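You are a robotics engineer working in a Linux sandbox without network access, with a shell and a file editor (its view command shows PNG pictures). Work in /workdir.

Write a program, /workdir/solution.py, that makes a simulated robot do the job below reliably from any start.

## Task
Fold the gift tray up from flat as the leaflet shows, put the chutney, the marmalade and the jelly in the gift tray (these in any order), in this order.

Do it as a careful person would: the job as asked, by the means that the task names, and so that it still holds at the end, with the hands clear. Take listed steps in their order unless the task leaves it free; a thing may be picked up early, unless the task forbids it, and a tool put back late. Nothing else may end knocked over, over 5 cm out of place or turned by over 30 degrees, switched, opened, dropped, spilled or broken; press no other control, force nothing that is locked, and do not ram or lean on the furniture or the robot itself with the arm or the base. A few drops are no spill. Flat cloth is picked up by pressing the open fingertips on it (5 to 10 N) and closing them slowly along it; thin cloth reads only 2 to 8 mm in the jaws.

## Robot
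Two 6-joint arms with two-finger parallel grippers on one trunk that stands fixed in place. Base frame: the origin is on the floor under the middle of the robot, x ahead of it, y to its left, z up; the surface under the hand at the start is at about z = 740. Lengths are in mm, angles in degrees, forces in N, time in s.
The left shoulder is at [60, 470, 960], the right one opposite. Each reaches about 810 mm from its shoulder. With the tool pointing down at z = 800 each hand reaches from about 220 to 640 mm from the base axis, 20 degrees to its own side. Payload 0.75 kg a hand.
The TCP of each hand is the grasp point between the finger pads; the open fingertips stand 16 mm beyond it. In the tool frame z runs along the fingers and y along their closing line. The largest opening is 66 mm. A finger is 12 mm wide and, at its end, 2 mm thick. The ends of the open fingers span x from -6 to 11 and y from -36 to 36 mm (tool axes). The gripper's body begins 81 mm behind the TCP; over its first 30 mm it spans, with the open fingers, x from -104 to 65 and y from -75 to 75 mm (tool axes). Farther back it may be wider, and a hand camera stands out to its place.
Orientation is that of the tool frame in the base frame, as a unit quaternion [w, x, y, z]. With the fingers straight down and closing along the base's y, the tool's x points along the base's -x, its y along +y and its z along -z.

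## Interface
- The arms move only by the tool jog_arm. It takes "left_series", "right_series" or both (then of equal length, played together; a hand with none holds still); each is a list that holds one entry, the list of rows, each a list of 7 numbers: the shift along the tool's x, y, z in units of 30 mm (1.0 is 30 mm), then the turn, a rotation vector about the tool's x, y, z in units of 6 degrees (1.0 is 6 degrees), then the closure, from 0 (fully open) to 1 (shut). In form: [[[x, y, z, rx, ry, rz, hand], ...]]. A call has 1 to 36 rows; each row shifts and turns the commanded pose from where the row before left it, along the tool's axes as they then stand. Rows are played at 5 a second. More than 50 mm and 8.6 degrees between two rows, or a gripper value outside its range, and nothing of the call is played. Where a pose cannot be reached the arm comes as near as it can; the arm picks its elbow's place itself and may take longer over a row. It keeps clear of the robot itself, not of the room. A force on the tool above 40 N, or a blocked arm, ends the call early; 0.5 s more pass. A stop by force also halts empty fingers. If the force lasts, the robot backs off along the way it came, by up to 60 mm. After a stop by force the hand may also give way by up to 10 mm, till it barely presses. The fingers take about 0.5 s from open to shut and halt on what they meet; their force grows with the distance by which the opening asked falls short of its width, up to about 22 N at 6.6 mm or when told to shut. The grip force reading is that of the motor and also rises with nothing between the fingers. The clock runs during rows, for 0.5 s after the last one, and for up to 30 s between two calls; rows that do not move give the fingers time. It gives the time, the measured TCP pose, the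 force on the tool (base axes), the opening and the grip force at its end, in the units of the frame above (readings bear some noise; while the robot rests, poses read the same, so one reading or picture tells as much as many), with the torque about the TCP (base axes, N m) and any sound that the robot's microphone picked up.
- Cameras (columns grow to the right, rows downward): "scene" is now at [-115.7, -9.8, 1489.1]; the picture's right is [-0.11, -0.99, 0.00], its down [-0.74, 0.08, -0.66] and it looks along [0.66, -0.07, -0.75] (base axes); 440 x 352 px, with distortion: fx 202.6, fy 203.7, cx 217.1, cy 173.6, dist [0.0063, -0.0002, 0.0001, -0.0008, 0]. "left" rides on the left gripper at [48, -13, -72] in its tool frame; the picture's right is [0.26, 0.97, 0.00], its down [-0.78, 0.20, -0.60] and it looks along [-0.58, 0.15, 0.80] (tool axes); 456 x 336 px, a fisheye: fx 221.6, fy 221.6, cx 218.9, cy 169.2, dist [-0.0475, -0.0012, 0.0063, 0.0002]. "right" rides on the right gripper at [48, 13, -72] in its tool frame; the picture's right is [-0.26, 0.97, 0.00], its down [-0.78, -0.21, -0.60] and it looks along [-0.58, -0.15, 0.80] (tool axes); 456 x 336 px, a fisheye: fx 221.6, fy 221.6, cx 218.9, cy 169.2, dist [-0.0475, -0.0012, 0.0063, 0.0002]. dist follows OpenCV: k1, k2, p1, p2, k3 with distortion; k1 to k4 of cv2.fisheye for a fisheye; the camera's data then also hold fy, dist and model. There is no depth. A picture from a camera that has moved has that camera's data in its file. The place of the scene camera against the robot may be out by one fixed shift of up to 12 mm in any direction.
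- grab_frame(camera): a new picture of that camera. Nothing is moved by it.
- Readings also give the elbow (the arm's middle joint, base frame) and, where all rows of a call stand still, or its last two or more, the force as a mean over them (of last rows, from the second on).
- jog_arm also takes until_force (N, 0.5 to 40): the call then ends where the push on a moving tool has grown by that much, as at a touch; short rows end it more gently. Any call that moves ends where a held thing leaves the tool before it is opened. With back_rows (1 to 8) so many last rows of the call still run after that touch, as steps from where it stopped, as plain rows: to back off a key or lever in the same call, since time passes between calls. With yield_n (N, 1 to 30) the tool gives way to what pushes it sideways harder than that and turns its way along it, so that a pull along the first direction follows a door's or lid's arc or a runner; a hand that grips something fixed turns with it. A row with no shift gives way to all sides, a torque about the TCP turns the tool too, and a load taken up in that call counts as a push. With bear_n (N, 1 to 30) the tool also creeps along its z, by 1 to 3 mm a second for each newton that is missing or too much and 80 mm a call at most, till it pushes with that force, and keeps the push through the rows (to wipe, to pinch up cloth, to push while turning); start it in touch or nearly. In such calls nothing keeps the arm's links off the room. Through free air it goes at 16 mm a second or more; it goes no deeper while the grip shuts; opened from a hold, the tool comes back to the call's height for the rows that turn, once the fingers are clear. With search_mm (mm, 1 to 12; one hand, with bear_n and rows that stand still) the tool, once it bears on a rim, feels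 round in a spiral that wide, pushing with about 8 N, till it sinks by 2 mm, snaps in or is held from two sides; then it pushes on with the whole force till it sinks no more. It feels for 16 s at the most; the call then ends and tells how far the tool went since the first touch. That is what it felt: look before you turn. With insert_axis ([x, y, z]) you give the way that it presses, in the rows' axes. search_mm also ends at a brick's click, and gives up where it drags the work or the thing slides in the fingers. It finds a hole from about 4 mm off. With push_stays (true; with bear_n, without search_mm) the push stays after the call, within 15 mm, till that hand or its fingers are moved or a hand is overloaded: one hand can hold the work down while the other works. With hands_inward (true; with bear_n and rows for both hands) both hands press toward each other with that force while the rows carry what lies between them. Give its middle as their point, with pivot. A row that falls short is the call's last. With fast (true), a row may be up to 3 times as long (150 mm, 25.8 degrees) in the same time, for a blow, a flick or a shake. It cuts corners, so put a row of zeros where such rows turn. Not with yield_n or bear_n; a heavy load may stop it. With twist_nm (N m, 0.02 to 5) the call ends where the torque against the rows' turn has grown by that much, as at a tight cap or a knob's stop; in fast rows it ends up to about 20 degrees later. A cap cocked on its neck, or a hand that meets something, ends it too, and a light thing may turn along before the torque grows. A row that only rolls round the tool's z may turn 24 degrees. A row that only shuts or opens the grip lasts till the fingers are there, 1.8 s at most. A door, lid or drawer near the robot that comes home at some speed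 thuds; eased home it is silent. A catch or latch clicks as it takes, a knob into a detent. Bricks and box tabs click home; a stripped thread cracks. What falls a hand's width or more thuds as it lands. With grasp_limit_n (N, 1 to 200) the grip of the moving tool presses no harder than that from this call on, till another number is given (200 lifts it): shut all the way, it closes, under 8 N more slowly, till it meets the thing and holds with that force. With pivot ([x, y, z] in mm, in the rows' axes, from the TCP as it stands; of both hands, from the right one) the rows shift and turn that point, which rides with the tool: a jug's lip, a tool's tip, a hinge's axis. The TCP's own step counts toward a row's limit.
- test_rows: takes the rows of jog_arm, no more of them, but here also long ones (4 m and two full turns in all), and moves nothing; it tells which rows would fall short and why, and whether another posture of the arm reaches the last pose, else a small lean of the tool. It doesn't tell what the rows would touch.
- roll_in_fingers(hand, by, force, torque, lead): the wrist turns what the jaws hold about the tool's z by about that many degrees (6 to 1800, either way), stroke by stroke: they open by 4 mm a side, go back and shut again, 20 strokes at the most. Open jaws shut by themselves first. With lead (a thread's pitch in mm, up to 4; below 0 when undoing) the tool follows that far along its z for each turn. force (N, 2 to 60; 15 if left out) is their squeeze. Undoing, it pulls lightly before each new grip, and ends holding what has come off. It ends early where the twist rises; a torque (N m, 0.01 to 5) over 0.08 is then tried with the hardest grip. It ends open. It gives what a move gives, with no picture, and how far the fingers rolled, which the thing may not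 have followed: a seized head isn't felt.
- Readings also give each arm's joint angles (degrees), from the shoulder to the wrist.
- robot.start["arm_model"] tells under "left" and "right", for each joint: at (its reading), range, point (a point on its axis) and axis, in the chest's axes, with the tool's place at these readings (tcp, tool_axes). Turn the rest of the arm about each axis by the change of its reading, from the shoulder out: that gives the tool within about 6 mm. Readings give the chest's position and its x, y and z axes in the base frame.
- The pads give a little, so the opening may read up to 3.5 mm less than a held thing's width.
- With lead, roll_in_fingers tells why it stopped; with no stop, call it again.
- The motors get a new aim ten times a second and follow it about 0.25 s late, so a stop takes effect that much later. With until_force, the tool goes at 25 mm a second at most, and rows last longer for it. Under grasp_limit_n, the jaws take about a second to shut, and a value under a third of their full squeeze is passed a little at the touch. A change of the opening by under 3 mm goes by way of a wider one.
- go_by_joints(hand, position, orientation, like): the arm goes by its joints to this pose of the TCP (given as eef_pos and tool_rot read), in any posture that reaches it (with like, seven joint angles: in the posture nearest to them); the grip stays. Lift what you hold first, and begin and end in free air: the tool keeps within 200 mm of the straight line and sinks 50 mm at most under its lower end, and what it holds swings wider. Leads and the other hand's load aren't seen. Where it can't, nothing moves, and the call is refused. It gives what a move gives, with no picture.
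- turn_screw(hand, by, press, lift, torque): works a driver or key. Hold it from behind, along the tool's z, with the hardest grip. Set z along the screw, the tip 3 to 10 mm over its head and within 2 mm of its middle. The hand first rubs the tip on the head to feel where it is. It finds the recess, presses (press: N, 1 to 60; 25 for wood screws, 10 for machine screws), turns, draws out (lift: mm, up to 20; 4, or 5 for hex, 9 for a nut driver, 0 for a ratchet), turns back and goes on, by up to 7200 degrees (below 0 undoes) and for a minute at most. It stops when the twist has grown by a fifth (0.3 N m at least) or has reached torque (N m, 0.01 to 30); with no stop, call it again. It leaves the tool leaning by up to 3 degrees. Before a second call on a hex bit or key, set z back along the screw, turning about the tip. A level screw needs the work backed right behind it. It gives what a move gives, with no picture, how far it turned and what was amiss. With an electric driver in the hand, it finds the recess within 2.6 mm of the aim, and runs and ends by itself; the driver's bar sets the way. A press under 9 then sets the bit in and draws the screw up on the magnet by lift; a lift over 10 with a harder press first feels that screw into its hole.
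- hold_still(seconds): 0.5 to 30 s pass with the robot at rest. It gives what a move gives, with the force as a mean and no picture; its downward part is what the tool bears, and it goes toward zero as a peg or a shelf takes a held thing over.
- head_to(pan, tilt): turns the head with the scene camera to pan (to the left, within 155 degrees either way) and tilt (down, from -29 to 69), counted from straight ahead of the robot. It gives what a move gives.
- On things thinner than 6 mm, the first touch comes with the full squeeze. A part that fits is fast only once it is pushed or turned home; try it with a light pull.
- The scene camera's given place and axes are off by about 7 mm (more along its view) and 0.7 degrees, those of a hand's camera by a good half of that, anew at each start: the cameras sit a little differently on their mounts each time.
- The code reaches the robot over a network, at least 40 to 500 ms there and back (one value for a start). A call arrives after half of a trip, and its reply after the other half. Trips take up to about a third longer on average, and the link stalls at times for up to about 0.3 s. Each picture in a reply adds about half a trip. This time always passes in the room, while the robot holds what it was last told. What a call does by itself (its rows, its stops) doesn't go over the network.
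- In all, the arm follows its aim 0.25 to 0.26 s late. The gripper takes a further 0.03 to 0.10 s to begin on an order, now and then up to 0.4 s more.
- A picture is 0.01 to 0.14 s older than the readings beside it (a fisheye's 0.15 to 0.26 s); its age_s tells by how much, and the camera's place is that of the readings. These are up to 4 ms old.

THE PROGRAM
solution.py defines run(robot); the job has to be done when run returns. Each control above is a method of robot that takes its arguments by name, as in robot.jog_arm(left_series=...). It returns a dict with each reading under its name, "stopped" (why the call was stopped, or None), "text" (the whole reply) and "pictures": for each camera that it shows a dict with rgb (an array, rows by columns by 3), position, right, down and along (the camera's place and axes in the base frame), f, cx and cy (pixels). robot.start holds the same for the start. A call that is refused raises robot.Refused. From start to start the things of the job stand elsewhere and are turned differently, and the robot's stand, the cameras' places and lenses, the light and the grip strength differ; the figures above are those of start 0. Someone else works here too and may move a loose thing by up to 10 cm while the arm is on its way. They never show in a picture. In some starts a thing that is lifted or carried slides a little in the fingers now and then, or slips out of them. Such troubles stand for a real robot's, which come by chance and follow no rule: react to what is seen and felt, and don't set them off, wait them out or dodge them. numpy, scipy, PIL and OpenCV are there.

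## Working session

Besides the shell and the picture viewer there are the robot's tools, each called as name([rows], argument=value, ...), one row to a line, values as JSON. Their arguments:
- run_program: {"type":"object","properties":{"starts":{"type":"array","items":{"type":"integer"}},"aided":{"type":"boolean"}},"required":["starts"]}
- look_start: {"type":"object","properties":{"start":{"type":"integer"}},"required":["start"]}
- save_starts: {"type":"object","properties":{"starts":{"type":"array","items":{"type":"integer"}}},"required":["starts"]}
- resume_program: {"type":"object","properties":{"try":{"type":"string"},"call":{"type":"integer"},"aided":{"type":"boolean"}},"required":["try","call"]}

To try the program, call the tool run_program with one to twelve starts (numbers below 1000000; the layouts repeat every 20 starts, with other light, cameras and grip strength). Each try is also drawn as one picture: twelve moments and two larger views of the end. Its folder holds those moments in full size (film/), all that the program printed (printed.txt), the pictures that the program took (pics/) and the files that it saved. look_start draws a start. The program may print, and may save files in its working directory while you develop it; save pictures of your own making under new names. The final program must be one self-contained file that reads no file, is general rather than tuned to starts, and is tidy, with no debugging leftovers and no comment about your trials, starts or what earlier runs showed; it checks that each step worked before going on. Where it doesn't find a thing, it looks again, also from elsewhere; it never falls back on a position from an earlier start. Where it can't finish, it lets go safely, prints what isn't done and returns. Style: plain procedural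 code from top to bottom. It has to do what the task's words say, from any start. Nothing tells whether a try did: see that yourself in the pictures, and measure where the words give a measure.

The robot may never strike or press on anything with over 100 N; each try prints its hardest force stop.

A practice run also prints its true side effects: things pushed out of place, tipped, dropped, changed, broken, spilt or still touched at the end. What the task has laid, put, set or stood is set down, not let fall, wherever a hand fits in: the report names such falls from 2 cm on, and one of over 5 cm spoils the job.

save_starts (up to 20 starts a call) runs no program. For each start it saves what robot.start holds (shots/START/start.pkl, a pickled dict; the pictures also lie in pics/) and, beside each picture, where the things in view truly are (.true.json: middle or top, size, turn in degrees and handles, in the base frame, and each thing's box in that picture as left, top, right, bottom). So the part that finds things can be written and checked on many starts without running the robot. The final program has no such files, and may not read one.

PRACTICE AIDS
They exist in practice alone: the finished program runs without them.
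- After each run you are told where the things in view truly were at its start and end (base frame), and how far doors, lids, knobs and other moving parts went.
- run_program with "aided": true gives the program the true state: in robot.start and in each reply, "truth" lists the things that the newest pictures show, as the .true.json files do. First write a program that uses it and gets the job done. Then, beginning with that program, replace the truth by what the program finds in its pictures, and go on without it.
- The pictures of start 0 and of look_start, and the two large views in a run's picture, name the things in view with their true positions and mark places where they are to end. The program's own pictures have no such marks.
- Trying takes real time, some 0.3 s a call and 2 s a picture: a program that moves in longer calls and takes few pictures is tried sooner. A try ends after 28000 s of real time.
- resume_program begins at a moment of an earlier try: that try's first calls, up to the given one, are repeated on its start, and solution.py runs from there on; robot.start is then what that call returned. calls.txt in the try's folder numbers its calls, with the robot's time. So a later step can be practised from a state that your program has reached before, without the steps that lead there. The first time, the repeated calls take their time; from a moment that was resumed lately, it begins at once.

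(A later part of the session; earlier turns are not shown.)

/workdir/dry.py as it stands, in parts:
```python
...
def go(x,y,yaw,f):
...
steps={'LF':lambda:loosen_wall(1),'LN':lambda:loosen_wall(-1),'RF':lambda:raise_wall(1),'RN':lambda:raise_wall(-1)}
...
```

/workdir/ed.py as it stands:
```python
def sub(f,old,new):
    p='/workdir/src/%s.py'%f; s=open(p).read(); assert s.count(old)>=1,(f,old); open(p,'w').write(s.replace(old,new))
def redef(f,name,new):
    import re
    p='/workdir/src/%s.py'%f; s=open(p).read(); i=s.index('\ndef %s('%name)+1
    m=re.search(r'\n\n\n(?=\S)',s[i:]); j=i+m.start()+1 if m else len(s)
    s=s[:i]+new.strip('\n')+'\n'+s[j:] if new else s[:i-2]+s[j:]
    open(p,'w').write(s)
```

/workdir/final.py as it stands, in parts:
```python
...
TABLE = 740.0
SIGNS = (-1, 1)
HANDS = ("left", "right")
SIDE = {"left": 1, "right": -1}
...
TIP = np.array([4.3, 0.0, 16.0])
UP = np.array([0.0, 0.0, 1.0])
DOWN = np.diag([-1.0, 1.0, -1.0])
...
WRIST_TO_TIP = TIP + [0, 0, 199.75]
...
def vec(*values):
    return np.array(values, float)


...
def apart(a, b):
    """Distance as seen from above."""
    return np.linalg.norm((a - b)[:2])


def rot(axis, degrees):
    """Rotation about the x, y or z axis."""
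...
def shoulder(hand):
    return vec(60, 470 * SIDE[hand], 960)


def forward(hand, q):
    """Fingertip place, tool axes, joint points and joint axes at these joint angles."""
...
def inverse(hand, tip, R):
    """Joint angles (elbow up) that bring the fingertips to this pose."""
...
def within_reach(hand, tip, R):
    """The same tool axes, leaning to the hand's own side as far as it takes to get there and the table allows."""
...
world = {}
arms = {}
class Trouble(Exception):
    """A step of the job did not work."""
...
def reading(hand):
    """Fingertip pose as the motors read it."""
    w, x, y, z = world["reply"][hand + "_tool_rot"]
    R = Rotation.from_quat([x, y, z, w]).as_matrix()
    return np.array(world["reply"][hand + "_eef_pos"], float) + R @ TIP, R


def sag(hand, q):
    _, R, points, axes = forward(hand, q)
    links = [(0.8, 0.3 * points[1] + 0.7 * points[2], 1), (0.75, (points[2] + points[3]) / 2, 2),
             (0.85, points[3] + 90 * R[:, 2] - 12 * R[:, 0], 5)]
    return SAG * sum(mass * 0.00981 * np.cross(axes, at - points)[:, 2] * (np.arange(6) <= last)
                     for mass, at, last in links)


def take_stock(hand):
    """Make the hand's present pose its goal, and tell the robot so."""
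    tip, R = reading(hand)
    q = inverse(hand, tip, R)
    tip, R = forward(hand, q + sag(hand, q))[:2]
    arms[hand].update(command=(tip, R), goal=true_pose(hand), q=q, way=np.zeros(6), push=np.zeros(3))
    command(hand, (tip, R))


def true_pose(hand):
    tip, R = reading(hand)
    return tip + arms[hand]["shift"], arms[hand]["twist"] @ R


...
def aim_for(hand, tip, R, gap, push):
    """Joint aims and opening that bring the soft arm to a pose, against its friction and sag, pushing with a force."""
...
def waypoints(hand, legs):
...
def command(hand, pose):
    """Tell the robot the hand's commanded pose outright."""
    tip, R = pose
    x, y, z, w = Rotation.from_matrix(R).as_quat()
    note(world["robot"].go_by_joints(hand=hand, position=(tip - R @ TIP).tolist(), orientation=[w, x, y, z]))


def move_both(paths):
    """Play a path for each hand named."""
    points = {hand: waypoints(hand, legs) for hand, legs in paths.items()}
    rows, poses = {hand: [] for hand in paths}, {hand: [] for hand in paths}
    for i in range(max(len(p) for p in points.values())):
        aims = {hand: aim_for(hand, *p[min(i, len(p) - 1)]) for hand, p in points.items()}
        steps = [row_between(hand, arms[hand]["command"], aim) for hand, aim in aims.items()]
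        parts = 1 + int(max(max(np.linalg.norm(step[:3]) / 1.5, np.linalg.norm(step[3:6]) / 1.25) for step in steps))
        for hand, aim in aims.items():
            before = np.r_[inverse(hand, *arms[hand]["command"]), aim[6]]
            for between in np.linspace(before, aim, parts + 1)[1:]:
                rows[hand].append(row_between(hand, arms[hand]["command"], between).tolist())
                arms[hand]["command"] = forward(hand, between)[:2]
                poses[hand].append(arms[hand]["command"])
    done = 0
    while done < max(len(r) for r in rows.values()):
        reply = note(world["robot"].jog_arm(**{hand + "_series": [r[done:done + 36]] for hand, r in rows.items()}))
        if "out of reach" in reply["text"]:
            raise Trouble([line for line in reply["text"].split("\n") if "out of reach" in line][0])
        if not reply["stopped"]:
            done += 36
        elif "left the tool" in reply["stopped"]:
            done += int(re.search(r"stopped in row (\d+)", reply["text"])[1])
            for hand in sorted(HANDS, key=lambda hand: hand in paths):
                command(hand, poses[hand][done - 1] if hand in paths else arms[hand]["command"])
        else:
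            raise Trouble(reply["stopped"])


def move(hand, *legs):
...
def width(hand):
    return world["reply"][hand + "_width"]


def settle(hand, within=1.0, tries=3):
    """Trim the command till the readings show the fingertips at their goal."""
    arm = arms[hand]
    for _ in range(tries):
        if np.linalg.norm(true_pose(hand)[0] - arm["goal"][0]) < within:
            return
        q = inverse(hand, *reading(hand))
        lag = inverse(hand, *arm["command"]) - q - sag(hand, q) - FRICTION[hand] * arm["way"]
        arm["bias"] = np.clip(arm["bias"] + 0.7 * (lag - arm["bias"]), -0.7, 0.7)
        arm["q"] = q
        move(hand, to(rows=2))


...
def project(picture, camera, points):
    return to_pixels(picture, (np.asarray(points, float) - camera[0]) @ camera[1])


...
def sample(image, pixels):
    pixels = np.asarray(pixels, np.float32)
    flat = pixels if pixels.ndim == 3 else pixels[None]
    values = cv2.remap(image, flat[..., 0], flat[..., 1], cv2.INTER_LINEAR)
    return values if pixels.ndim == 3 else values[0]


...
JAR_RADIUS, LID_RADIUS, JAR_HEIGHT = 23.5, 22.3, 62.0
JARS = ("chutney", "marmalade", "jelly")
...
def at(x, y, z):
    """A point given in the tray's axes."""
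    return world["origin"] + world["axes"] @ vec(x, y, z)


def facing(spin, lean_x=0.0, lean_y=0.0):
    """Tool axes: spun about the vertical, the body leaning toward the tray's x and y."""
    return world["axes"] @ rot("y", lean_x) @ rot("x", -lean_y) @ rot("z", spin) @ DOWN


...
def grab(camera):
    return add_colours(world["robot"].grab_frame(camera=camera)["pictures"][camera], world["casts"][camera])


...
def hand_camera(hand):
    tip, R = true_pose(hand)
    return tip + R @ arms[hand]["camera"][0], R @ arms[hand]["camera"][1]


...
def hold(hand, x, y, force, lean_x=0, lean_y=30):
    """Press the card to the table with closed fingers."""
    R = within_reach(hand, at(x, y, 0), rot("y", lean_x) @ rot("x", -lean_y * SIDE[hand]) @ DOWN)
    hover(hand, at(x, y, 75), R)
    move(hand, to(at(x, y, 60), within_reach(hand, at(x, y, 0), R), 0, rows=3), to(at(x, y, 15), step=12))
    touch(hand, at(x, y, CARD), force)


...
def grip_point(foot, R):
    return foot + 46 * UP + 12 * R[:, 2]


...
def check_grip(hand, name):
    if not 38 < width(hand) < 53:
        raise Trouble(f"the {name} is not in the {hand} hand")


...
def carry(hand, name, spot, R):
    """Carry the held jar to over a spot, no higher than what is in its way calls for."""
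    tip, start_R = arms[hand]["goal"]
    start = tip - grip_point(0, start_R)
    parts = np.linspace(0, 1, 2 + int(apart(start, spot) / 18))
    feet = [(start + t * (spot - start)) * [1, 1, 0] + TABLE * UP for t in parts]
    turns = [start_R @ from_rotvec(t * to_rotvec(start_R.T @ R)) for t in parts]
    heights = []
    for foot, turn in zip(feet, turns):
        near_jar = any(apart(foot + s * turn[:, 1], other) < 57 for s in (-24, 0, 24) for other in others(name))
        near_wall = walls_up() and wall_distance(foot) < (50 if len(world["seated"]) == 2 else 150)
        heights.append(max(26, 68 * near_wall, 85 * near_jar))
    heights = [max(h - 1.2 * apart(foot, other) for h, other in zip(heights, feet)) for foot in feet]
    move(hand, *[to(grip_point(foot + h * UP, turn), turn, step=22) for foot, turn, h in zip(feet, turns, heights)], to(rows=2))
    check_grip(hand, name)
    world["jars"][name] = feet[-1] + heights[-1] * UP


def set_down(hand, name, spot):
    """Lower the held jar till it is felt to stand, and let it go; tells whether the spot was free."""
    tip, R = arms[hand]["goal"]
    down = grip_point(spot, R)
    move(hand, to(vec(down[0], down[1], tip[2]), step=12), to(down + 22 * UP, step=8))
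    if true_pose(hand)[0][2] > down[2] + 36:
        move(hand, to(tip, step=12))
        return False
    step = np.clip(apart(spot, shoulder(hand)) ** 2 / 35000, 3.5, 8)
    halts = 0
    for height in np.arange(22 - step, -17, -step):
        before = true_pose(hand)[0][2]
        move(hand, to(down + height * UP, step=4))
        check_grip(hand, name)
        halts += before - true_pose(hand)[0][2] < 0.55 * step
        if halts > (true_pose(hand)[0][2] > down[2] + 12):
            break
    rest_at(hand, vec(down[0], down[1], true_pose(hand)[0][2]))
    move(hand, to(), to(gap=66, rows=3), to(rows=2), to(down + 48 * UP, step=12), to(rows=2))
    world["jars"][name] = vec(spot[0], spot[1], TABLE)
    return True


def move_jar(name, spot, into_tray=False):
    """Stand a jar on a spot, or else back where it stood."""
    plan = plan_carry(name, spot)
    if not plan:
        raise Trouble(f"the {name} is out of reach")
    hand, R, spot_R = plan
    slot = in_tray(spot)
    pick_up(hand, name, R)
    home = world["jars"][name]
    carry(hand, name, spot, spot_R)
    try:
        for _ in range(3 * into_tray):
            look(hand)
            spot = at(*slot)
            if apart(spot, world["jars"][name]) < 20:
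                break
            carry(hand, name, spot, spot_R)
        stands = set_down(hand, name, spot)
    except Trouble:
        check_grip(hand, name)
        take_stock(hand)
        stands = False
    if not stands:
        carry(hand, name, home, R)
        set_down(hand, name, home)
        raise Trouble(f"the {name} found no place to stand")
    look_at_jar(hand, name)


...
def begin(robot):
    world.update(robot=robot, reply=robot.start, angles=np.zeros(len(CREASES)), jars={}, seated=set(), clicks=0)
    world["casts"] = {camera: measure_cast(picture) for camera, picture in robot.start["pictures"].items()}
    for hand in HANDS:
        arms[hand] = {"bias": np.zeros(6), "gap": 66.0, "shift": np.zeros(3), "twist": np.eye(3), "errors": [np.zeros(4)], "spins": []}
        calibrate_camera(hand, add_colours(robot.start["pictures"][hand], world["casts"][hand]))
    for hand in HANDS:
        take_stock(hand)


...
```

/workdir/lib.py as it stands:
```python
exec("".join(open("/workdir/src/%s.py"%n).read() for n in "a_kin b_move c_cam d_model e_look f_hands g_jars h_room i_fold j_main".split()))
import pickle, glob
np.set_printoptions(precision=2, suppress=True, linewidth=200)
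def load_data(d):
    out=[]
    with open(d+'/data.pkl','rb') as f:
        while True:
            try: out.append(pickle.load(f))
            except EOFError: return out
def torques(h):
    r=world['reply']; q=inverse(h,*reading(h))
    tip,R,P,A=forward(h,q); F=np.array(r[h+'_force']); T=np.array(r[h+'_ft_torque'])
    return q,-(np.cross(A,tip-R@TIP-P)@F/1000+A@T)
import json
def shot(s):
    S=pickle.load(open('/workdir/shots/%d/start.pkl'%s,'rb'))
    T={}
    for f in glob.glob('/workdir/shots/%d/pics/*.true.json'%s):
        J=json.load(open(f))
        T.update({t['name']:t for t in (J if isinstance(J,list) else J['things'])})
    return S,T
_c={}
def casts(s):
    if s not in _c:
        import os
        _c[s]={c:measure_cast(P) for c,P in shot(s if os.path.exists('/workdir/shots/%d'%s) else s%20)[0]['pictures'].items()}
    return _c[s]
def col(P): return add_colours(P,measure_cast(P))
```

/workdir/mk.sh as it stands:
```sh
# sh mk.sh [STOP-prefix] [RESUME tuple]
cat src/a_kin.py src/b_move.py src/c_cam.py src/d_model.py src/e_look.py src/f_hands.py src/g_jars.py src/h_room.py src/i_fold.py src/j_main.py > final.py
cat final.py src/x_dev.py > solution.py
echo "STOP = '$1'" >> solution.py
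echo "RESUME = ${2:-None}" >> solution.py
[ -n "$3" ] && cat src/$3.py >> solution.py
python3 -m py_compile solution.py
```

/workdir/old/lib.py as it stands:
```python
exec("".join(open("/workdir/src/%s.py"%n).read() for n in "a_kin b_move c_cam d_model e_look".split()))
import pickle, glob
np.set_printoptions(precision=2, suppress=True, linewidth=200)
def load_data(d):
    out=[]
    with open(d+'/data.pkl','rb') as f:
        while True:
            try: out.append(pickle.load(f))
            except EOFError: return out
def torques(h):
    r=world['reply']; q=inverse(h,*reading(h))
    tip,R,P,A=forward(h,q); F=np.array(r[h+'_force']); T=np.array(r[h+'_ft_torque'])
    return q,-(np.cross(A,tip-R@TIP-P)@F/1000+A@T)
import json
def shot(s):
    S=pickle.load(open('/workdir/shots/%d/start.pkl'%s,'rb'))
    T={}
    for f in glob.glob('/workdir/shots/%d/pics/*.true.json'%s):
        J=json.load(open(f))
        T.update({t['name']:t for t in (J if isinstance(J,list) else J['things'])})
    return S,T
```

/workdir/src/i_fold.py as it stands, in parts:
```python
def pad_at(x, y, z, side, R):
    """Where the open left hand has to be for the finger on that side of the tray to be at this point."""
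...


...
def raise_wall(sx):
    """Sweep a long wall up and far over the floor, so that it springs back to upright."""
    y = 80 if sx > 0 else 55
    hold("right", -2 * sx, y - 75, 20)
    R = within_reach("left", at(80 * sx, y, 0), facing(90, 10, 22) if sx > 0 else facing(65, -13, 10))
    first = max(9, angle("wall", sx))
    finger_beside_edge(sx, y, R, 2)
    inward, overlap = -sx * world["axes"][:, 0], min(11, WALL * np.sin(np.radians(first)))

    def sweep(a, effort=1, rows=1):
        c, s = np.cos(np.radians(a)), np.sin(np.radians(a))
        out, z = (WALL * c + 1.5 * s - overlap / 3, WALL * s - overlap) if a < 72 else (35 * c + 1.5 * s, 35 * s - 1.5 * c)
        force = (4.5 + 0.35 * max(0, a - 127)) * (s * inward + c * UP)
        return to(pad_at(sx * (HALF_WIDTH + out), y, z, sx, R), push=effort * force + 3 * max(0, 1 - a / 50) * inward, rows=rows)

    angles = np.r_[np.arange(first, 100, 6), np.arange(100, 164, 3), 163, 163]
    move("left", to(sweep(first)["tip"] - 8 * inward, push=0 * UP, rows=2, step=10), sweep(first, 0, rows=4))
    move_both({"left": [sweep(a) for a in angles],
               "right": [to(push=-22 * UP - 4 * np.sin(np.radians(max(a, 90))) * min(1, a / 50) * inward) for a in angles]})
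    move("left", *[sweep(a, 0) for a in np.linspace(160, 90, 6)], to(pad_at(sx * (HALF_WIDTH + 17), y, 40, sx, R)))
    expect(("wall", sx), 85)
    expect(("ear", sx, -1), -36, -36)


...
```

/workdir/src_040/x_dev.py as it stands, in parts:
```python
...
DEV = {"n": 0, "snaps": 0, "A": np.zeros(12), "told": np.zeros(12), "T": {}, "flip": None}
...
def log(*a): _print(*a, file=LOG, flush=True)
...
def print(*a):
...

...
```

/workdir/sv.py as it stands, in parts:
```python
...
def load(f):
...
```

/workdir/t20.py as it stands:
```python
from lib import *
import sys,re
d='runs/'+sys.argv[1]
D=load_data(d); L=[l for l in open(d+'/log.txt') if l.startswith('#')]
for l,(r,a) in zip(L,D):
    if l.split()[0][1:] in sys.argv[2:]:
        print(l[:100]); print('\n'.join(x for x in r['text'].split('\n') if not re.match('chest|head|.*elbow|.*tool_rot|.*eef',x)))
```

View /workdir/v/a.png

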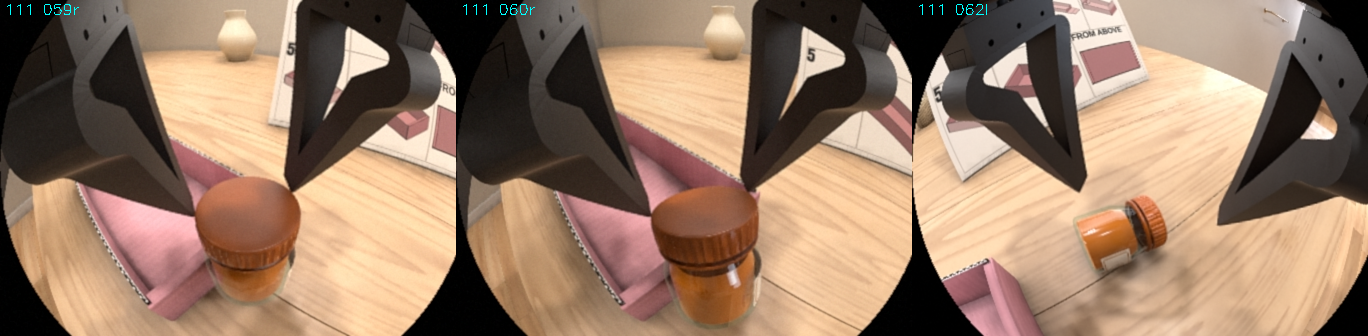

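```bash
cd /workdir && grep "^==" runs/041_start115/log.txt | head -6; cat > src/y1.py <<'E'

_move_both = move_both
def move_both(paths):
    if len(paths) == 2 and len(paths["left"]) > 25:
        out = []
        for l, r in zip(paths["left"], paths["right"]):
            _move_both({"left": [l], "right": [r]})
            R = world["reply"]
            log("ROW", np.round(R["left_force"]).astype(int), np.round(R["right_force"]).astype(int), arms["right"]["way"].round(1), DEV["A"][:2].round())
    else: _move_both(paths)
E
n=$(grep "^== raise the far" runs/041_start115/log.txt | awk '{print $7}'); echo $n; sh mk.sh "fold the left" "('041_start115',$n)" y1
```

```text
== loosen the far wall call 2 t=1
== loosen the near wall call 74 t=135
== raise the far wall call 95 t=193
== raise the near wall call 115 t=245
== fold the left ears in call 157 t=340
== fold the right ears in call 176 t=407
95
```

resume_program(try="041_start115", call=95, aided=true)

```text
start 115: the program ran to its end; ended at 339 s after 114 calls; force stops 0; side effects: none; picture: runs/042_start115/film.png
truly, at the start (base frame, mm): gift tray middle [392.0, -14.0, 741.0], turned -107.0 degrees; chutney middle [304.0, 237.0, 771.0], turned -129.0 degrees; gift tray inside top [396.0, -16.0, 743.0], turned -107.0 degrees; marmalade middle [354.0, -274.0, 771.0], turned 20.0 degrees; jelly middle [582.0, -399.0, 771.0], turned 78.0 degrees; gift tray front wall middle [314.0, 10.0, 741.0], turned to -0.0 degrees (shut 90.0, open 0.0); gift tray left front ear middle [359.0, 146.0, 741.0], turned to -0.0 degrees (shut 90.0, open 0.0); gift tray left outer wall middle [435.0, 122.0, 741.0], turned to 0.0 degrees (shut 90.0, open 0.0); gift tray left wall top middle [443.0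, 147.0, 741.0], turned to -0.0 degrees (shut 90.0, open 0.0); gift tray right inner wall middle [334.0, -200.0, 741.0], turned to -0.0 degrees (shut 90.0, open 0.0); gift tray right wall top middle [341.0, -176.0, 741.0], turned to -0.0 degrees (shut 90.0, open 0.0); gift tray right outer wall middle [349.0, -151.0, 741.0], turned to 0.0 degrees (shut 90.0, open 0.0); gift tray right back ear middle [426.0, -175.0, 741.0], turned to -0.0 degrees (shut 90.0, open 0.0); gift tray left inner wall middle [451.0, 171.0, 741.0], turned to -0.0 degrees (shut 90.0, open 0.0); gift tray back wall middle [470.0, -39.0, 741.0], turned to -0.0 degrees (shut 90.0, open 0.0); gift tray left back ear middle [512.0, 98.0, 741.0], turned to 0.0 degrees (shut 90.0, open 0.0)
truly, at the end (base frame, mm): gift tray middle [400.0, -5.0, 741.0], turned -97.0 degrees; chutney middle [296.0, 300.0, 771.0], turned -118.0 degrees; gift tray inside top [404.0, -6.0, 743.0], turned -97.0 degrees; marmalade middle [353.0, -332.0, 771.0], turned 13.0 degrees; jelly middle [582.0, -399.0, 771.0], turned 78.0 degrees; gift tray left inner wall middle [424.0, 188.0, 742.0], turned to 0.1 degrees (shut 90.0, open 0.0); gift tray left wall top middle [421.0, 163.0, 742.0], turned to 0.2 degrees (shut 90.0, open 0.0); gift tray left outer wall middle [418.0, 137.0, 742.0], turned to 0.0 degrees (shut 90.0, open 0.0); gift tray left front ear middle [343.0, 139.0, 764.0], turned to -42.1 degrees (shut 90.0, open 0.0); gift tray left back ear middle [489.0, 123.0, 763.0], turned to -33.5 degrees (shut 90.0, open 0.0); gift tray front wall middle [343.0, 2.0, 764.0], turned to 94.4 degrees (shut 90.0, open 0.0); gift tray back wall middle [457.0, -13.0, 764.0], turned to 92.9 degrees (shut 90.0, open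 0.0); gift tray right inner wall middle [375.0, -199.0, 742.0], turned to -0.0 degrees (shut 90.0, open 0.0); gift tray right front ear middle [308.0, -131.0, 764.0], turned to -42.1 degrees (shut 90.0, open 0.0); gift tray right back ear middle [455.0, -151.0, 764.0], turned to -37.6 degrees (shut 90.0, open 0.0); gift tray right outer wall middle [381.0, -148.0, 742.0], turned to 0.1 degrees (shut 90.0, open 0.0)
truly, parts that move: gift tray front wall turns from 90 (shut) to 0 (open) degrees: -0 at the start, -0 to 160.9 on the way, 94.4 at the end; gift tray left front ear turns from 90 (shut) to 0 (open) degrees: -0 at the start, -78.9 to 0.4 on the way, -42.1 at the end; gift tray left outer wall turns from 90 (shut) to 0 (open) degrees: 0 at the start, 0 to 2.5 on the way, 0 at the end; gift tray left wall top turns from 90 (shut) to 0 (open) degrees: -0 at the start, -0 to 0.2 on the way, 0.2 at the end; gift tray right inner wall turns from 90 (shut) to 0 (open) degrees: -0 at the start, -0 to -0 on the way, -0 at the end; gift tray right wall top turns from 90 (shut) to 0 (open) degrees: -0 at the start, -0 to -0 on the way, -0 at the end; gift tray right outer wall turns from 90 (shut) to 0 (open) degrees: 0 at the start, 0 to 3.2 on the way, 0.1 at the end; gift tray right back ear turns from 90 (shut) to 0 (open) degrees: -0 at the start, -70.6 to 0.2 on the way, -37.6 at the end
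```

```bash
cd /workdir && d=$(ls -d runs/* | tail -1); echo $d; grep ROW $d/log.txt | tr -s ' ' | sed 's/ROW //; s/\[ /[/g' | awk 'NR%2==1 || (NR>36&&NR<44)' | cut -c1-90
```

```text
runs/042_start115
[4 3 -5] [0 6 22] [-1. 1. 1. -1. -0.5 -1. ] [14. 25.]
[16 -6 -6] [-2 4 22] [-1. 0.8 0.7 -1. -1. -1. ] [14. 33.]
[18 -7 -6] [-2 4 23] [-1. 0.7 0.3 -1. -1. -1. ] [14. 43.]
[16 -7 -7] [-11 -1 22] [-1. 0.5 0.1 -1. -1. -1. ] [14. 55.]
[16 -5 -5] [-10 -2 22] [-1. 0.5 0.1 -1. -1. -1. ] [14. 69.]
[15 -4 -6] [-10 -2 22] [-1. 0.5 0.1 -1. -1. -1. ] [14. 79.]
[16 -6 -5] [-10 0 22] [-1. 0.5 0.1 -1. -1. -1. ] [14. 92.]
[16 -7 -6] [-8 2 23] [-0.8 0.5 0.1 -1. -0.9 -1. ] [14. 107.]
[17 -6 -5] [-6 2 22] [-0.6 0.6 0.1 -1. -0.8 -1. ] [14. 111.]
[16 -6 -4] [-6 3 23] [-0.1 0.6 0.1 -1. -0.6 -1. ] [14. 116.]
[15 -4 -3] [-2 4 23] [0.5 0.6 0.2 -0.9 -0.3 -1. ] [14. 121.]
[13 -4 -2] [-7 0 20] [1. 0.6 0.3 -0.9 0. -1. ] [14. 128.]
[11 -2 1] [-2 3 21] [1. 0.7 0.3 -0.8 0.5 -1. ] [14. 132.]
[12 -3 0] [-2 4 22] [1. 0.7 0.4 -0.8 0.9 -1. ] [14. 136.]
[13 -2 5] [1 6 21] [1. 0.8 0.5 -0.7 1. -1. ] [14. 139.]
[8 4 16] [1 5 21] [1. 0.8 0.6 -0.6 1. -1. ] [14. 144.]
[10 2 16] [-3 2 22] [1. 0.9 0.8 -0.5 1. -1. ] [14. 150.]
[10 -1 18] [1 5 22] [1. 0.9 0.9 -0.5 1. -1. ] [14. 158.]
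[6 2 25] [3 4 22] [1. 1. 1. -0.4 1. -1. ] [14. 158.]
[7 3 26] [1 4 22] [1. 1. 1. -0.4 1. -1. ] [14. 158.]
[7 3 26] [1 3 23] [1. 1. 1. -0.4 1. -1. ] [14. 158.]
[-8 2 -4] [9 6 22] [1. 1. 1. -1. 1. -1.] [16. 93.]
[-9 4 -4] [9 5 22] [1. 1. 1. -0.9 1. -1. ] [22. 93.]
[-10 4 -4] [8 4 21] [1. 1. 1. -0.8 1. -1. ] [27. 93.]
[-12 4 -5] [11 6 19] [1. 1. 1. -0.8 1. -1. ] [31. 93.]
[-12 4 -5] [11 4 21] [1. 1. 1. -0.6 1. -1. ] [41. 93.]
[-10 4 -3] [7 0 21] [1. 1. 1. -0.5 1. -1. ] [56. 93.]
[-12 6 0] [8 -1 22] [1. 1. 1. -0.5 1. -1. ] [76. 93.]
[-14 6 0] [8 -1 21] [1. 1. 1. -0.5 1. -1. ] [82. 93.]
[-14 4 0] [8 -1 21] [1. 1. 1. -0.5 1. -1. ] [93. 93.]
[-14 6 1] [8 1 21] [0.8 1. 1. -0.5 0.9 -1. ] [102. 93.]
[-14 5 2] [11 3 21] [0.4 1. 0.9 -0.5 0.7 -1. ] [107. 93.]
[-13 5 2] [9 2 21] [-0.1 0.9 0.9 -0.6 0.5 -1. ] [113. 93.]
[-13 6 3] [10 4 21] [-0.8 0.9 0.8 -0.6 0.1 -1. ] [125. 93.]
[-10 4 5] [5 -2 21] [-1. 0.9 0.7 -0.6 -0.3 -1. ] [129. 93.]
[-13 5 5] [5 0 22] [-1. 0.8 0.7 -0.7 -0.8 -1. ] [135. 93.]
[-13 5 8] [8 2 21] [-1. 0.8 0.5 -0.7 -1. -1. ] [138. 93.]
[-17 7 12] [5 1 22] [-1. 0.7 0.4 -0.8 -1. -1. ] [144. 93.]
[-16 7 16] [6 1 24] [-1. 0.7 0.3 -0.8 -1. -1. ] [149. 93.]
[-14 3 14] [1 -1 21] [-1. 0.6 0.2 -0.9 -1. -1. ] [159. 93.]
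[-14 4 20] [5 2 22] [-1. 0.5 0. -1. -1. -1. ] [161. 93.]
[-10 3 22] [0 -2 22] [-1. 0.5 -0.1 -1. -1. -1. ] [161. 93.]
```

```bash
cd /workdir && cat > t24.py <<'E'
from dry import *
import lib
def cloud(h,tip,R):
    g=np.mgrid[-104:66:13,-75:76:12.5,-111:-80:10].reshape(3,-1).T
    cross=g[(abs(g[:,0])<28)|(abs(g[:,1])<28)]
    cam=np.mgrid[-18:19:9,-18:19:9,-30:1:10].reshape(3,-1).T+[55,-13*SIDE[h],-72]
    return [(p-TIP)@R.T+tip for p in (g,np.r_[cross,cam])]
from scipy.spatial import cKDTree
def sep(P):
    a,b=cloud('left',*P['left']),cloud('right',*P['right'])
    return [cKDTree(x).query(y)[0].min() for x,y in zip(a,b)]
out=[]
def mb2(paths):
    W={h:waypoints(h,l) for h,l in paths.items()}
    for i in range(max(map(len,W.values()))):
        for h,w in W.items(): aim_for(h,*w[min(i,len(w)-1)])
        if np.linalg.norm(arms['left']['goal'][0]-arms['right']['goal'][0])<260: out.append(sep({h:arms[h]['goal'] for h in HANDS}))
lib.move_both=mb2
if __name__=='__main__':
  for n in 'LF LN RF RN earl roll'.split():
    out.clear(); go(395,5,0,steps[n]); o=np.array(out); print(n,o.min(0),o[::4,1].round().astype(int))
E
python3 t24.py
```

```text
LF [24.5 32.7] [166 102  69  56  44  38  36  36  33  33  33  34  38  44  50  58  62  64  68  73  68  63  59  49  46]
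LN [ 0.89 45.31] [172 130  90  69  58  54  50  51  49  46  46  46  45  46  50  53  57  62  66  71  78  87  78  69  63  57  51  52]
RF [38.61 27.85] [184 124  85  73  61  59  58  58  57  53  50  49  40  36  35  32  30  28  28  28  36]
RN [1.14 2.07] [181  94  55  39  34  29  29  29  24  22  23  28  27  20  13   8   4   2   3   8  30]
earl [18.44 18.44] [126 103  92 109 104 105  97  88  97 114 123 118  97  57  29  18  31  57  74 100  59  44  36  56  66 101  86  87 106 120 121 115  76  39  21  23  43  70  85  68  48  35  42]
roll [23.13 23.13] [128  90  92 106 140 148 158 153 153 153 149 142 134 126 141 131 120 108  94  78  62  48  36  26  23  25  31  32  32  32  30  25  31  32  32  32  30  25  31  32  32  32  30  26  42]
```

```bash
cd /workdir && cat > t25.py <<'E'
from t24 import *
for spin,ly,y,dy,hx,hlx,hly in ((65,10,55,75,2,0,30),(65,20,55,75,2,0,30),(65,20,45,80,2,0,35),(65,20,45,80,8,10,35),(75,20,45,80,2,0,35),(90,22,40,80,2,0,32),(80,22,40,80,2,0,32),(65,24,40,80,2,0,32),(50,22,40,80,2,0,32),(65,22,40,80,12,12,30)):
    o=[];Q=[]
    for x0,y0 in ((395,5),(370,20)):
      world.update(origin=vec(x0,y0,TABLE),axes=np.eye(3))
      Rr=rot('y',hlx)@rot('x',hly)@DOWN; tr=at(hx,y-dy,3); R=facing(spin,-13,ly)
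      for out_,z in ((45,0),(20,30),(0,35),(-20,30),(-34,12),(-45,12)):
        t=pad_at(-(59+out_),y,z,-1,R); o.append(sep({'left':(t,R),'right':(tr,Rr)})); Q.append(np.r_[inverse('left',t,R)[3:],inverse('right',tr,Rr)[3:5]])
    Q=np.array(Q); print((spin,ly,y,dy,hx,hlx,hly),np.array(o[:6]).T.round().astype(int).tolist(),Q.min(0).round(),Q.max(0).round())
E
python3 t25.py
```

```text
(65, 10, 55, 75, 2, 0, 30) [[2, 4, 5, 4, 3, 2], [25, 25, 27, 9, 3, 3]] [   6.   28. -139.   39.   31.] [  15.   39. -120.   39.   34.]
(65, 20, 55, 75, 2, 0, 30) [[7, 22, 26, 22, 12, 12], [39, 45, 40, 23, 7, 8]] [  -9.   13. -126.   39.   31.] [   3.   26. -104.   39.   34.]
(65, 20, 45, 80, 2, 0, 35) [[19, 36, 38, 35, 25, 25], [52, 58, 48, 34, 21, 21]] [  -8.   14. -127.   54.   29.] [   4.   27. -106.   56.   31.]
(65, 20, 45, 80, 8, 10, 35) [[34, 32, 35, 34, 25, 26], [69, 62, 60, 52, 36, 28]] [  -8.   14. -127.   50.   41.] [   4.   27. -106.   52.   44.]
(75, 20, 45, 80, 2, 0, 35) [[29, 45, 49, 45, 36, 35], [63, 54, 43, 35, 27, 27]] [  -9.   13. -136.   54.   29.] [   3.   26. -115.   56.   31.]
(90, 22, 40, 80, 2, 0, 32) [[48, 54, 54, 51, 48, 48], [59, 49, 47, 42, 37, 37]] [ -15.   10. -143.   47.   29.] [  -4.   24. -123.   48.   32.]
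(80, 22, 40, 80, 2, 0, 32) [[34, 49, 51, 48, 40, 40], [66, 50, 42, 37, 29, 29]] [ -14.   11. -135.   47.   29.] [  -3.   24. -115.   48.   32.]
(65, 24, 40, 80, 2, 0, 32) [[23, 39, 41, 38, 29, 29], [54, 60, 51, 36, 23, 24]] [ -19.    9. -113.   47.   29.] [ -9.  23. -95.  48.  32.]
(50, 22, 40, 80, 2, 0, 32) [[24, 24, 27, 24, 13, 13], [50, 46, 45, 42, 29, 21]] [ -11.   13. -110.   47.   29.] [  1.  26. -89.  48.  32.]
(65, 22, 40, 80, 12, 12, 30) [[38, 32, 27, 26, 19, 21], [71, 63, 57, 52, 40, 31]] [ -13.   12. -122.   41.   46.] [  -1.   25. -102.   43.   49.]
```

```bash
cd /workdir && python3 - <<'E'
from ed import *
sub('i_fold','''    y = 80 if sx > 0 else 55
    hold("right", -2 * sx, y - 75, 20)
    R = within_reach("left", at(80 * sx, y, 0), facing(90, 10, 22) if sx > 0 else facing(65, -13, 10))
''','''    y = 80 if sx > 0 else 35
    hold("right", 1 - 3 * sx, y - 77, 20, lean_x=0 if sx > 0 else 7, lean_y=32)
    R = within_reach("left", at(80 * sx, y, 0), facing(90, 10, 22) if sx > 0 else facing(82, -13, 18))
''')
redef('b_move','take_stock','''
def take_stock(hand):
    """Make the hand's present pose its goal, and tell the robot so unless the other hand is too near for that."""
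    q = inverse(hand, *reading(hand))
    arms[hand].update(goal=true_pose(hand), q=q, way=np.zeros(6), push=np.zeros(3))
    with suppress(world["robot"].Refused):
        command(hand, forward(hand, q + sag(hand, q))[:2])
''')
sub('a_kin','import re\n','import re\nfrom contextlib import suppress\n')
sub('b_move','''orientation=[w, x, y, z]))
''','''orientation=[w, x, y, z]))
    arms[hand]["command"] = pose
''')
sub('b_move','''    done = 0
    while done''','''    ends = {hand: arms[hand]["command"] for hand in HANDS}
    done = 0
    while done''')
sub('b_move','''        if "out of reach" in reply["text"]:
            raise Trouble([line for line in reply["text"].split("\\n") if "out of reach" in line][0])
        if not reply["stopped"]:
            done += 36
        elif "left the tool" in reply["stopped"]:
            done += int(re.search(r"stopped in row (\\d+)", reply["text"])[1])
            for hand in sorted(HANDS, key=lambda hand: hand in paths):
                command(hand, poses[hand][done - 1] if hand in paths else arms[hand]["command"])
        else:
            raise Trouble(reply["stopped"])
''','''        trouble = reply["stopped"] or ("a pose is out of reach" if "out of reach" in reply["text"] else None)
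        if not trouble:
            done += 36
            continue
        for hand in HANDS:
            arms[hand]["command"] = reading(hand)
        # Card that slides out from between the fingers stops the rows too, but is no mishap.
        if carrying or "left the tool" not in trouble:
            raise Trouble(trouble)
        done += int(re.search(r"stopped in row (\\d+)", reply["text"])[1])
        for hand in sorted(HANDS, key=lambda hand: hand in paths):
            command(hand, poses[hand][done - 1] if hand in paths else ends[hand])
    for hand in HANDS:
        arms[hand]["command"] = ends[hand]
''')
sub('b_move','''    points = {hand: waypoints(hand, legs) for hand, legs in paths.items()}
''','''    carrying = any(holds_jar(hand) for hand in paths)
    points = {hand: waypoints(hand, legs) for hand, legs in paths.items()}
''')
sub('b_move','def settle(','''def holds_jar(hand):
    return arms[hand]["gap"] == 0 and 38 < width(hand) < 53


def settle(''')
sub('g_jars','if not 38 < width(hand) < 53:','if not holds_jar(hand):')
sub('j_main','''arms[hand] = {"bias": np.zeros(6), "gap": 66.0, "shift": np.zeros(3), "twist": np.eye(3), "errors": [np.zeros(4)], "spins": []}''','''arms[hand] = {"command": reading(hand), "bias": np.zeros(6), "gap": 66.0,
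                      "shift": np.zeros(3), "twist": np.eye(3), "errors": [np.zeros(4)], "spins": []}''')
E
python3 t24.py | grep R; python3 dry.py "[(370,25),(402,12),(445,19)]" RF RN; grep -h -m1 "out of reach" runs/040_start16/printed.txt; python3 t20.py 040_start16 $(grep "^#.*out of reach" runs/040_start16/log.txt | head -1 | cut -d' ' -f1 | tr -d '#') | tail -2
cat > t26.py <<'E'
from sv import *
def fit2(picture, camera, foot, slack):
    image = np.log(cv2.GaussianBlur(picture["rgb"].astype(np.float32), (0, 0), 0.9) + 20)
    ways = np.array([rot("z", a)[0] for a in range(0, 360, 8)])
    weight = np.where(ways @ (camera[0] - foot) < JAR_RADIUS, 1, 0.3)
    for step, blur,lo in ((2.0, 1.5,slack), (0.6, 1.2,3)):
        feet = foot + step * np.mgrid[-6:7, -6:7, -lo:4].reshape(3, -1).T
        inside, outside = [sample(image, project(picture, camera, feet[:, None] + JAR_HEIGHT * UP + (LID_RADIUS + s * blur) * ways)) for s in SIGNS]
        contrast = np.linalg.norm(inside - outside, axis=2)
        best = np.argmax(np.sqrt(np.minimum(contrast, 0.8)) @ weight)
        foot = feet[best]
    return foot, (contrast[best] > 0.1) @ weight / weight.sum()
if __name__=='__main__':
  for d in sorted(glob.glob('runs/04[01]_*'))+['runs/037_start14']:
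    L=open(d+'/log.txt').read().split('\n'); s=''
    for a,b in zip(L,L[1:]):
        if 'carry:' in a and b.startswith('  look'):
            S=load(d+'/snap_%03d.pkl'%int(b.split()[1])); h=S['cam']; tip,R=true_pose(h); foot=tip-grip_point(0,R)
            n=max(JARS,key=lambda n:S['T'][n]['centre'][2]); P=grab(h)
            f,sh=fit2(P,hand_camera(h),foot,17)
            s+=' %s %d(%d)%s %.1f;'%(n[0],f[2]-foot[2],S['T'][n]['centre'][2]-31-foot[2],(f-foot)[:2].round().astype(int),sh)
    print(d[-8:],s)
E
python3 t26.py
```

```text
RF [44.86 34.1 ] [190 129  89  78  65  63  62  62  61  57  55  52  45  41  40  38  36  34  34  34  41]
RN [23.46 19.54] [185 104  91  71  65  61  60  60  57  61  61  49  39  34  30  26  22  20  20  31]
== 370 25  per hand: spare q1 body pitch lean
RF  63  48  39  43  24 |  72  50  43  30  32 |
RN 134  37  47  14  22 |  87  48  30  37  32 |
== 402 12  per hand: spare q1 body pitch lean
RF  29  54  39  47  24 |  61  52  43  33  32 |
RN 104  41  47  18  22 |  72  50  30  41  32 |
== 445 19  per hand: spare q1 body pitch lean
RF  13  59  12  49  34 |  26  58  43  41  32 |
RN  80  45  47  20  22 |  35  57  30  48  32 |
loosen the far wall: right hand out of reach, approached as far as the arm can: row 8 (row 8: joint 2 at its e
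right hand out of reach, approached as far as the arm can: row 8 (row 8: joint 2 at its end (1 is at the shoulder); short by 11.0 mm and 0.0 degrees)
right joints allow a turn about the tool's z of: [210.0, -130.0]
start105  m 0(2)[4 2] 1.0; j -1(1)[4 5] 1.0; c 2(1)[2 0] 1.0;
start106  m 0(1)[3 3] 1.0; j 2(4)[4 7] 1.0; c 0(0)[ 2 -3] 1.0;
start107  m 4(4)[2 2] 1.0; j 2(2)[2 1] 1.0; c 2(1)[ 1 -1] 1.0;
start110  m 3(1)[ 1 -1] 1.0; j 0(2)[4 3] 1.0; c -1(0)[ 2 -5] 1.0;
start112  m 2(2)[1 1] 1.0; j 2(2)[2 0] 1.0; c -1(-1)[ 3 -1] 1.0;
start113  j 3(2)[1 1] 1.0; m 1(1)[1 2] 1.0; c 2(1)[-1 -1] 1.0;
start115 
start118 
start123  m 0(0)[2 1] 1.0; j 0(-3)[1 0] 1.0; j 3(-1)[ 0 -2] 1.0; j 1(-1)[1 1] 1.0; c 0(2)[3 0] 1.0;
start137  m 4(4)[3 3] 1.0; j 3(2)[1 0] 1.0; c -1(0)[1 1] 1.0;
_start16 
0_start2  m -1(0)[1 0] 1.0; j 0(1)[3 2] 1.0; c 5(2)[1 1] 0.9;
start100  m 2(3)[2 1] 1.0; j -6(-1)[3 2] 1.0; c 4(1)[-1 -1] 1.0;
start101  j 2(4)[ 0 -2] 1.0; m 0(4)[3 2] 1.0; c -1(-2)[ 3 -2] 1.0;
start109 
start111  m -28(-29)[-4 -6] 1.0; m -30(-24)[-6 -9] 1.0;
start115  m 5(1)[0 1] 1.0; j 1(0)[1 1] 1.0; c -1(0)[ 3 -2] 1.0;
start118  m 0(1)[3 5] 1.0; j 0(1)[3 5] 1.0; c 0(0)[ 1 -1] 1.0;
start119  j 2(2)[3 2] 1.0; m 0(3)[4 3] 1.0; c 0(-1)[ 3 -1] 1.0;
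_start16  m 0(0)[2 2] 1.0; j 0(-2)[2 1] 1.0; c 2(0)[-1  1] 1.0;
_start14  c -17(-18)[-6 10] 1.0; c 3(2)[ 2 -2] 1.0; m 0(0)[1 2] 1.0; j 6(0)[-2  1] 1.0;
```

```bash
cd /workdir && python3 - <<'E'
from ed import *
redef('e_look','fit_lid','''
def fit_lid(picture, camera, foot, lower=6):
    """Lay the lid's rim on the picture's colour edges; gives the jar's foot and the share of the rim that is seen."""
    image = np.log(cv2.GaussianBlur(picture["rgb"].astype(np.float32), (0, 0), 0.9) + 20)
    ways = np.array([rot("z", a)[0] for a in range(0, 360, 8)])
    weight = np.where(ways @ (camera[0] - foot) < JAR_RADIUS, 1, 0.3)
    for step, blur, levels in ((2.0, 1.8, lower // 2), (0.6, 1.2, 3)):
        feet = foot + step * np.mgrid[-6:7, -6:7, -levels:4].reshape(3, -1).T
        inside, outside = [sample(image, project(picture, camera, feet[:, None] + JAR_HEIGHT * UP + (LID_RADIUS + s * blur) * ways)) for s in SIGNS]
        contrast = np.linalg.norm(inside - outside, axis=2)
        best = np.argmax(np.sqrt(np.minimum(contrast, 0.8)) @ weight)
        foot = feet[best]
    return foot, (contrast[best] > 0.1) @ weight / weight.sum()
''')
sub('g_jars','"""Carry the held jar to over a spot, no higher than what is in its way calls for."""','"""Carry the held jar to over a spot, just so high that it clears what is in its way even if it slides in the fingers."""')
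sub('g_jars','max(26, 68 * near_wall, 85 * near_jar)','max(34, 82 * near_wall, 98 * near_jar)')
sub('g_jars','''    world["jars"][name] = feet[-1] + heights[-1] * UP
''','''    world["jars"][name] = fit_lid(grab(hand), hand_camera(hand), true_pose(hand)[0] - grip_point(0, R), lower=34)[0]
    arms[hand]["slip"] = max(0, (true_pose(hand)[0] - grip_point(world["jars"][name], R))[2])
''')
sub('g_jars','    down = grip_point(spot, R)\n','    down = grip_point(spot, R) + arms[hand]["slip"] * UP\n')
sub('g_jars','''            if apart(spot, world["jars"][name]) < 20:''','''            if apart(spot, world["jars"][name]) < 25:''')
E
python3 - <<'E'
from lib import *
S,T=shot(0)
print([j['range'] for j in S['arm_model']['left']['joints']] if 'joints' in S['arm_model']['left'] else S['arm_model']['left'])
for d in (560,572,580,590,600):
    print(d,inverse('left',shoulder('left')+vec(d,0,0)+DOWN@WRIST_TO_TIP,DOWN))
E
cat t15.py | head -20
```

```text
{'at': [56.94, 40.89, 0.0, 45.1, 0.05, 95.52, 56.65], 'range': [[-175.0, 175.0], [-104.0, 70.0], [0.0, 0.0], [2.0, 178.0], [-175.0, 175.0], [-105.0, 126.0], [-175.0, 175.0]], 'point': [[60.0, 470.0, -48.1], [60.0, 470.0, 0.0], [60.0, 470.0, 0.0], [191.7, 267.7, 187.8], [300.5, 100.5, 201.8], [355.0, 16.9, 208.8], [353.4, 19.1, 104.1]], 'axis': [[0.0, 0.0, -1.0], [0.8381, 0.5455, 0.0], [0.0, 0.0, 0.0], [0.8381, 0.5455, 0.0], [-0.5442, 0.836, -0.0699], [0.8381, 0.5455, -0.0009], [0.0151, -0.0216, 0.9997]], 'slides': [False, False, False, False, False, False, False], 'tcp': [352.0, 21.2, 9.1], 'tool_axes': [[-0.9999, 0.0041, 0.0144], [0.0044, 0.9998, 0.0215], [-0.0143, 0.0216, -0.9997]]}
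560 [ 0.   56.57 56.1   0.   67.34  0.  ]
572 [ 0.   59.72 49.72  0.   70.56  0.  ]
580 [ 0.   62.14 44.83  0.   73.03  0.  ]
590 [ 0.   65.77 37.5   0.   76.73  0.  ]
600 [ 0.   70.88 27.17  0.   81.95  0.  ]
from sv import *
import lib,os
if not os.path.exists('jarsnaps.pkl') or os.environ.get('NEW'):
    L=[]
    for f in sorted(glob.glob('runs/0*/snap_*.pkl')):
        S=pickle.load(open(f,'rb'))
        if S['cam']!='scene' and isinstance(S.get('args'),str) and S['args'] in S['T']: L.append(f)
    pickle.dump(L,open('jarsnaps.pkl','wb'))
R=[];tiles=[]
for f in pickle.load(open('jarsnaps.pkl','rb')):
    S=load(f); h,n=S['cam'],S['args']; P=grab(h); cam=hand_camera(h); near=world['jars'][n]
    xs,ys=near[0] + np.arange(-120, 121, 2.0), near[1] + np.arange(-120, 121, 2.0)
    foot,score=find_lid(P,cam,n,xs,ys); ft,share=fit_lid(P,cam,foot)
    px=project(P,cam,[ft+62*UP+10*rot('z',a)[0] for a in range(0,360,45)]); col=[np.median(sample(P[k].astype('f4'),px)) for k in ('red','blue','light')]
    hide_jars(P,cam,[ft]); s2=find_lid(P,cam,n,xs,ys)[1]
    R.append((round(score-s2,2),round(score,2),round(share,2),f[5:],n,np.array(col),(ft-S['T'][n]['centre'])[:2].round(),(ft-foot).round()))
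R.sort(key=lambda r:r[0]); print(len(R)); [print(*r) for r in R[:8]]
R.sort(key=lambda r:r[2]); print(); [print(*r) for r in R[:3]]
```

```bash
cd /workdir && python3 - <<'E'
from ed import *
sub('g_jars','''    carry(hand, name, spot, spot_R)
    try:
''','''    try:
        carry(hand, name, spot, spot_R)
''')
E
cat >> src/x_dev.py <<'E'
_carry = carry
def carry(hand, name, spot, R):
    _carry(hand, name, spot, R); log("  slip %.1f" % arms[hand]["slip"])
E
sh mk.sh ""; du -sh runs; df -h /workdir | tail -1
```

```text
8.6G	runs
/dev/vda        252G   11G   72G  13% /
```

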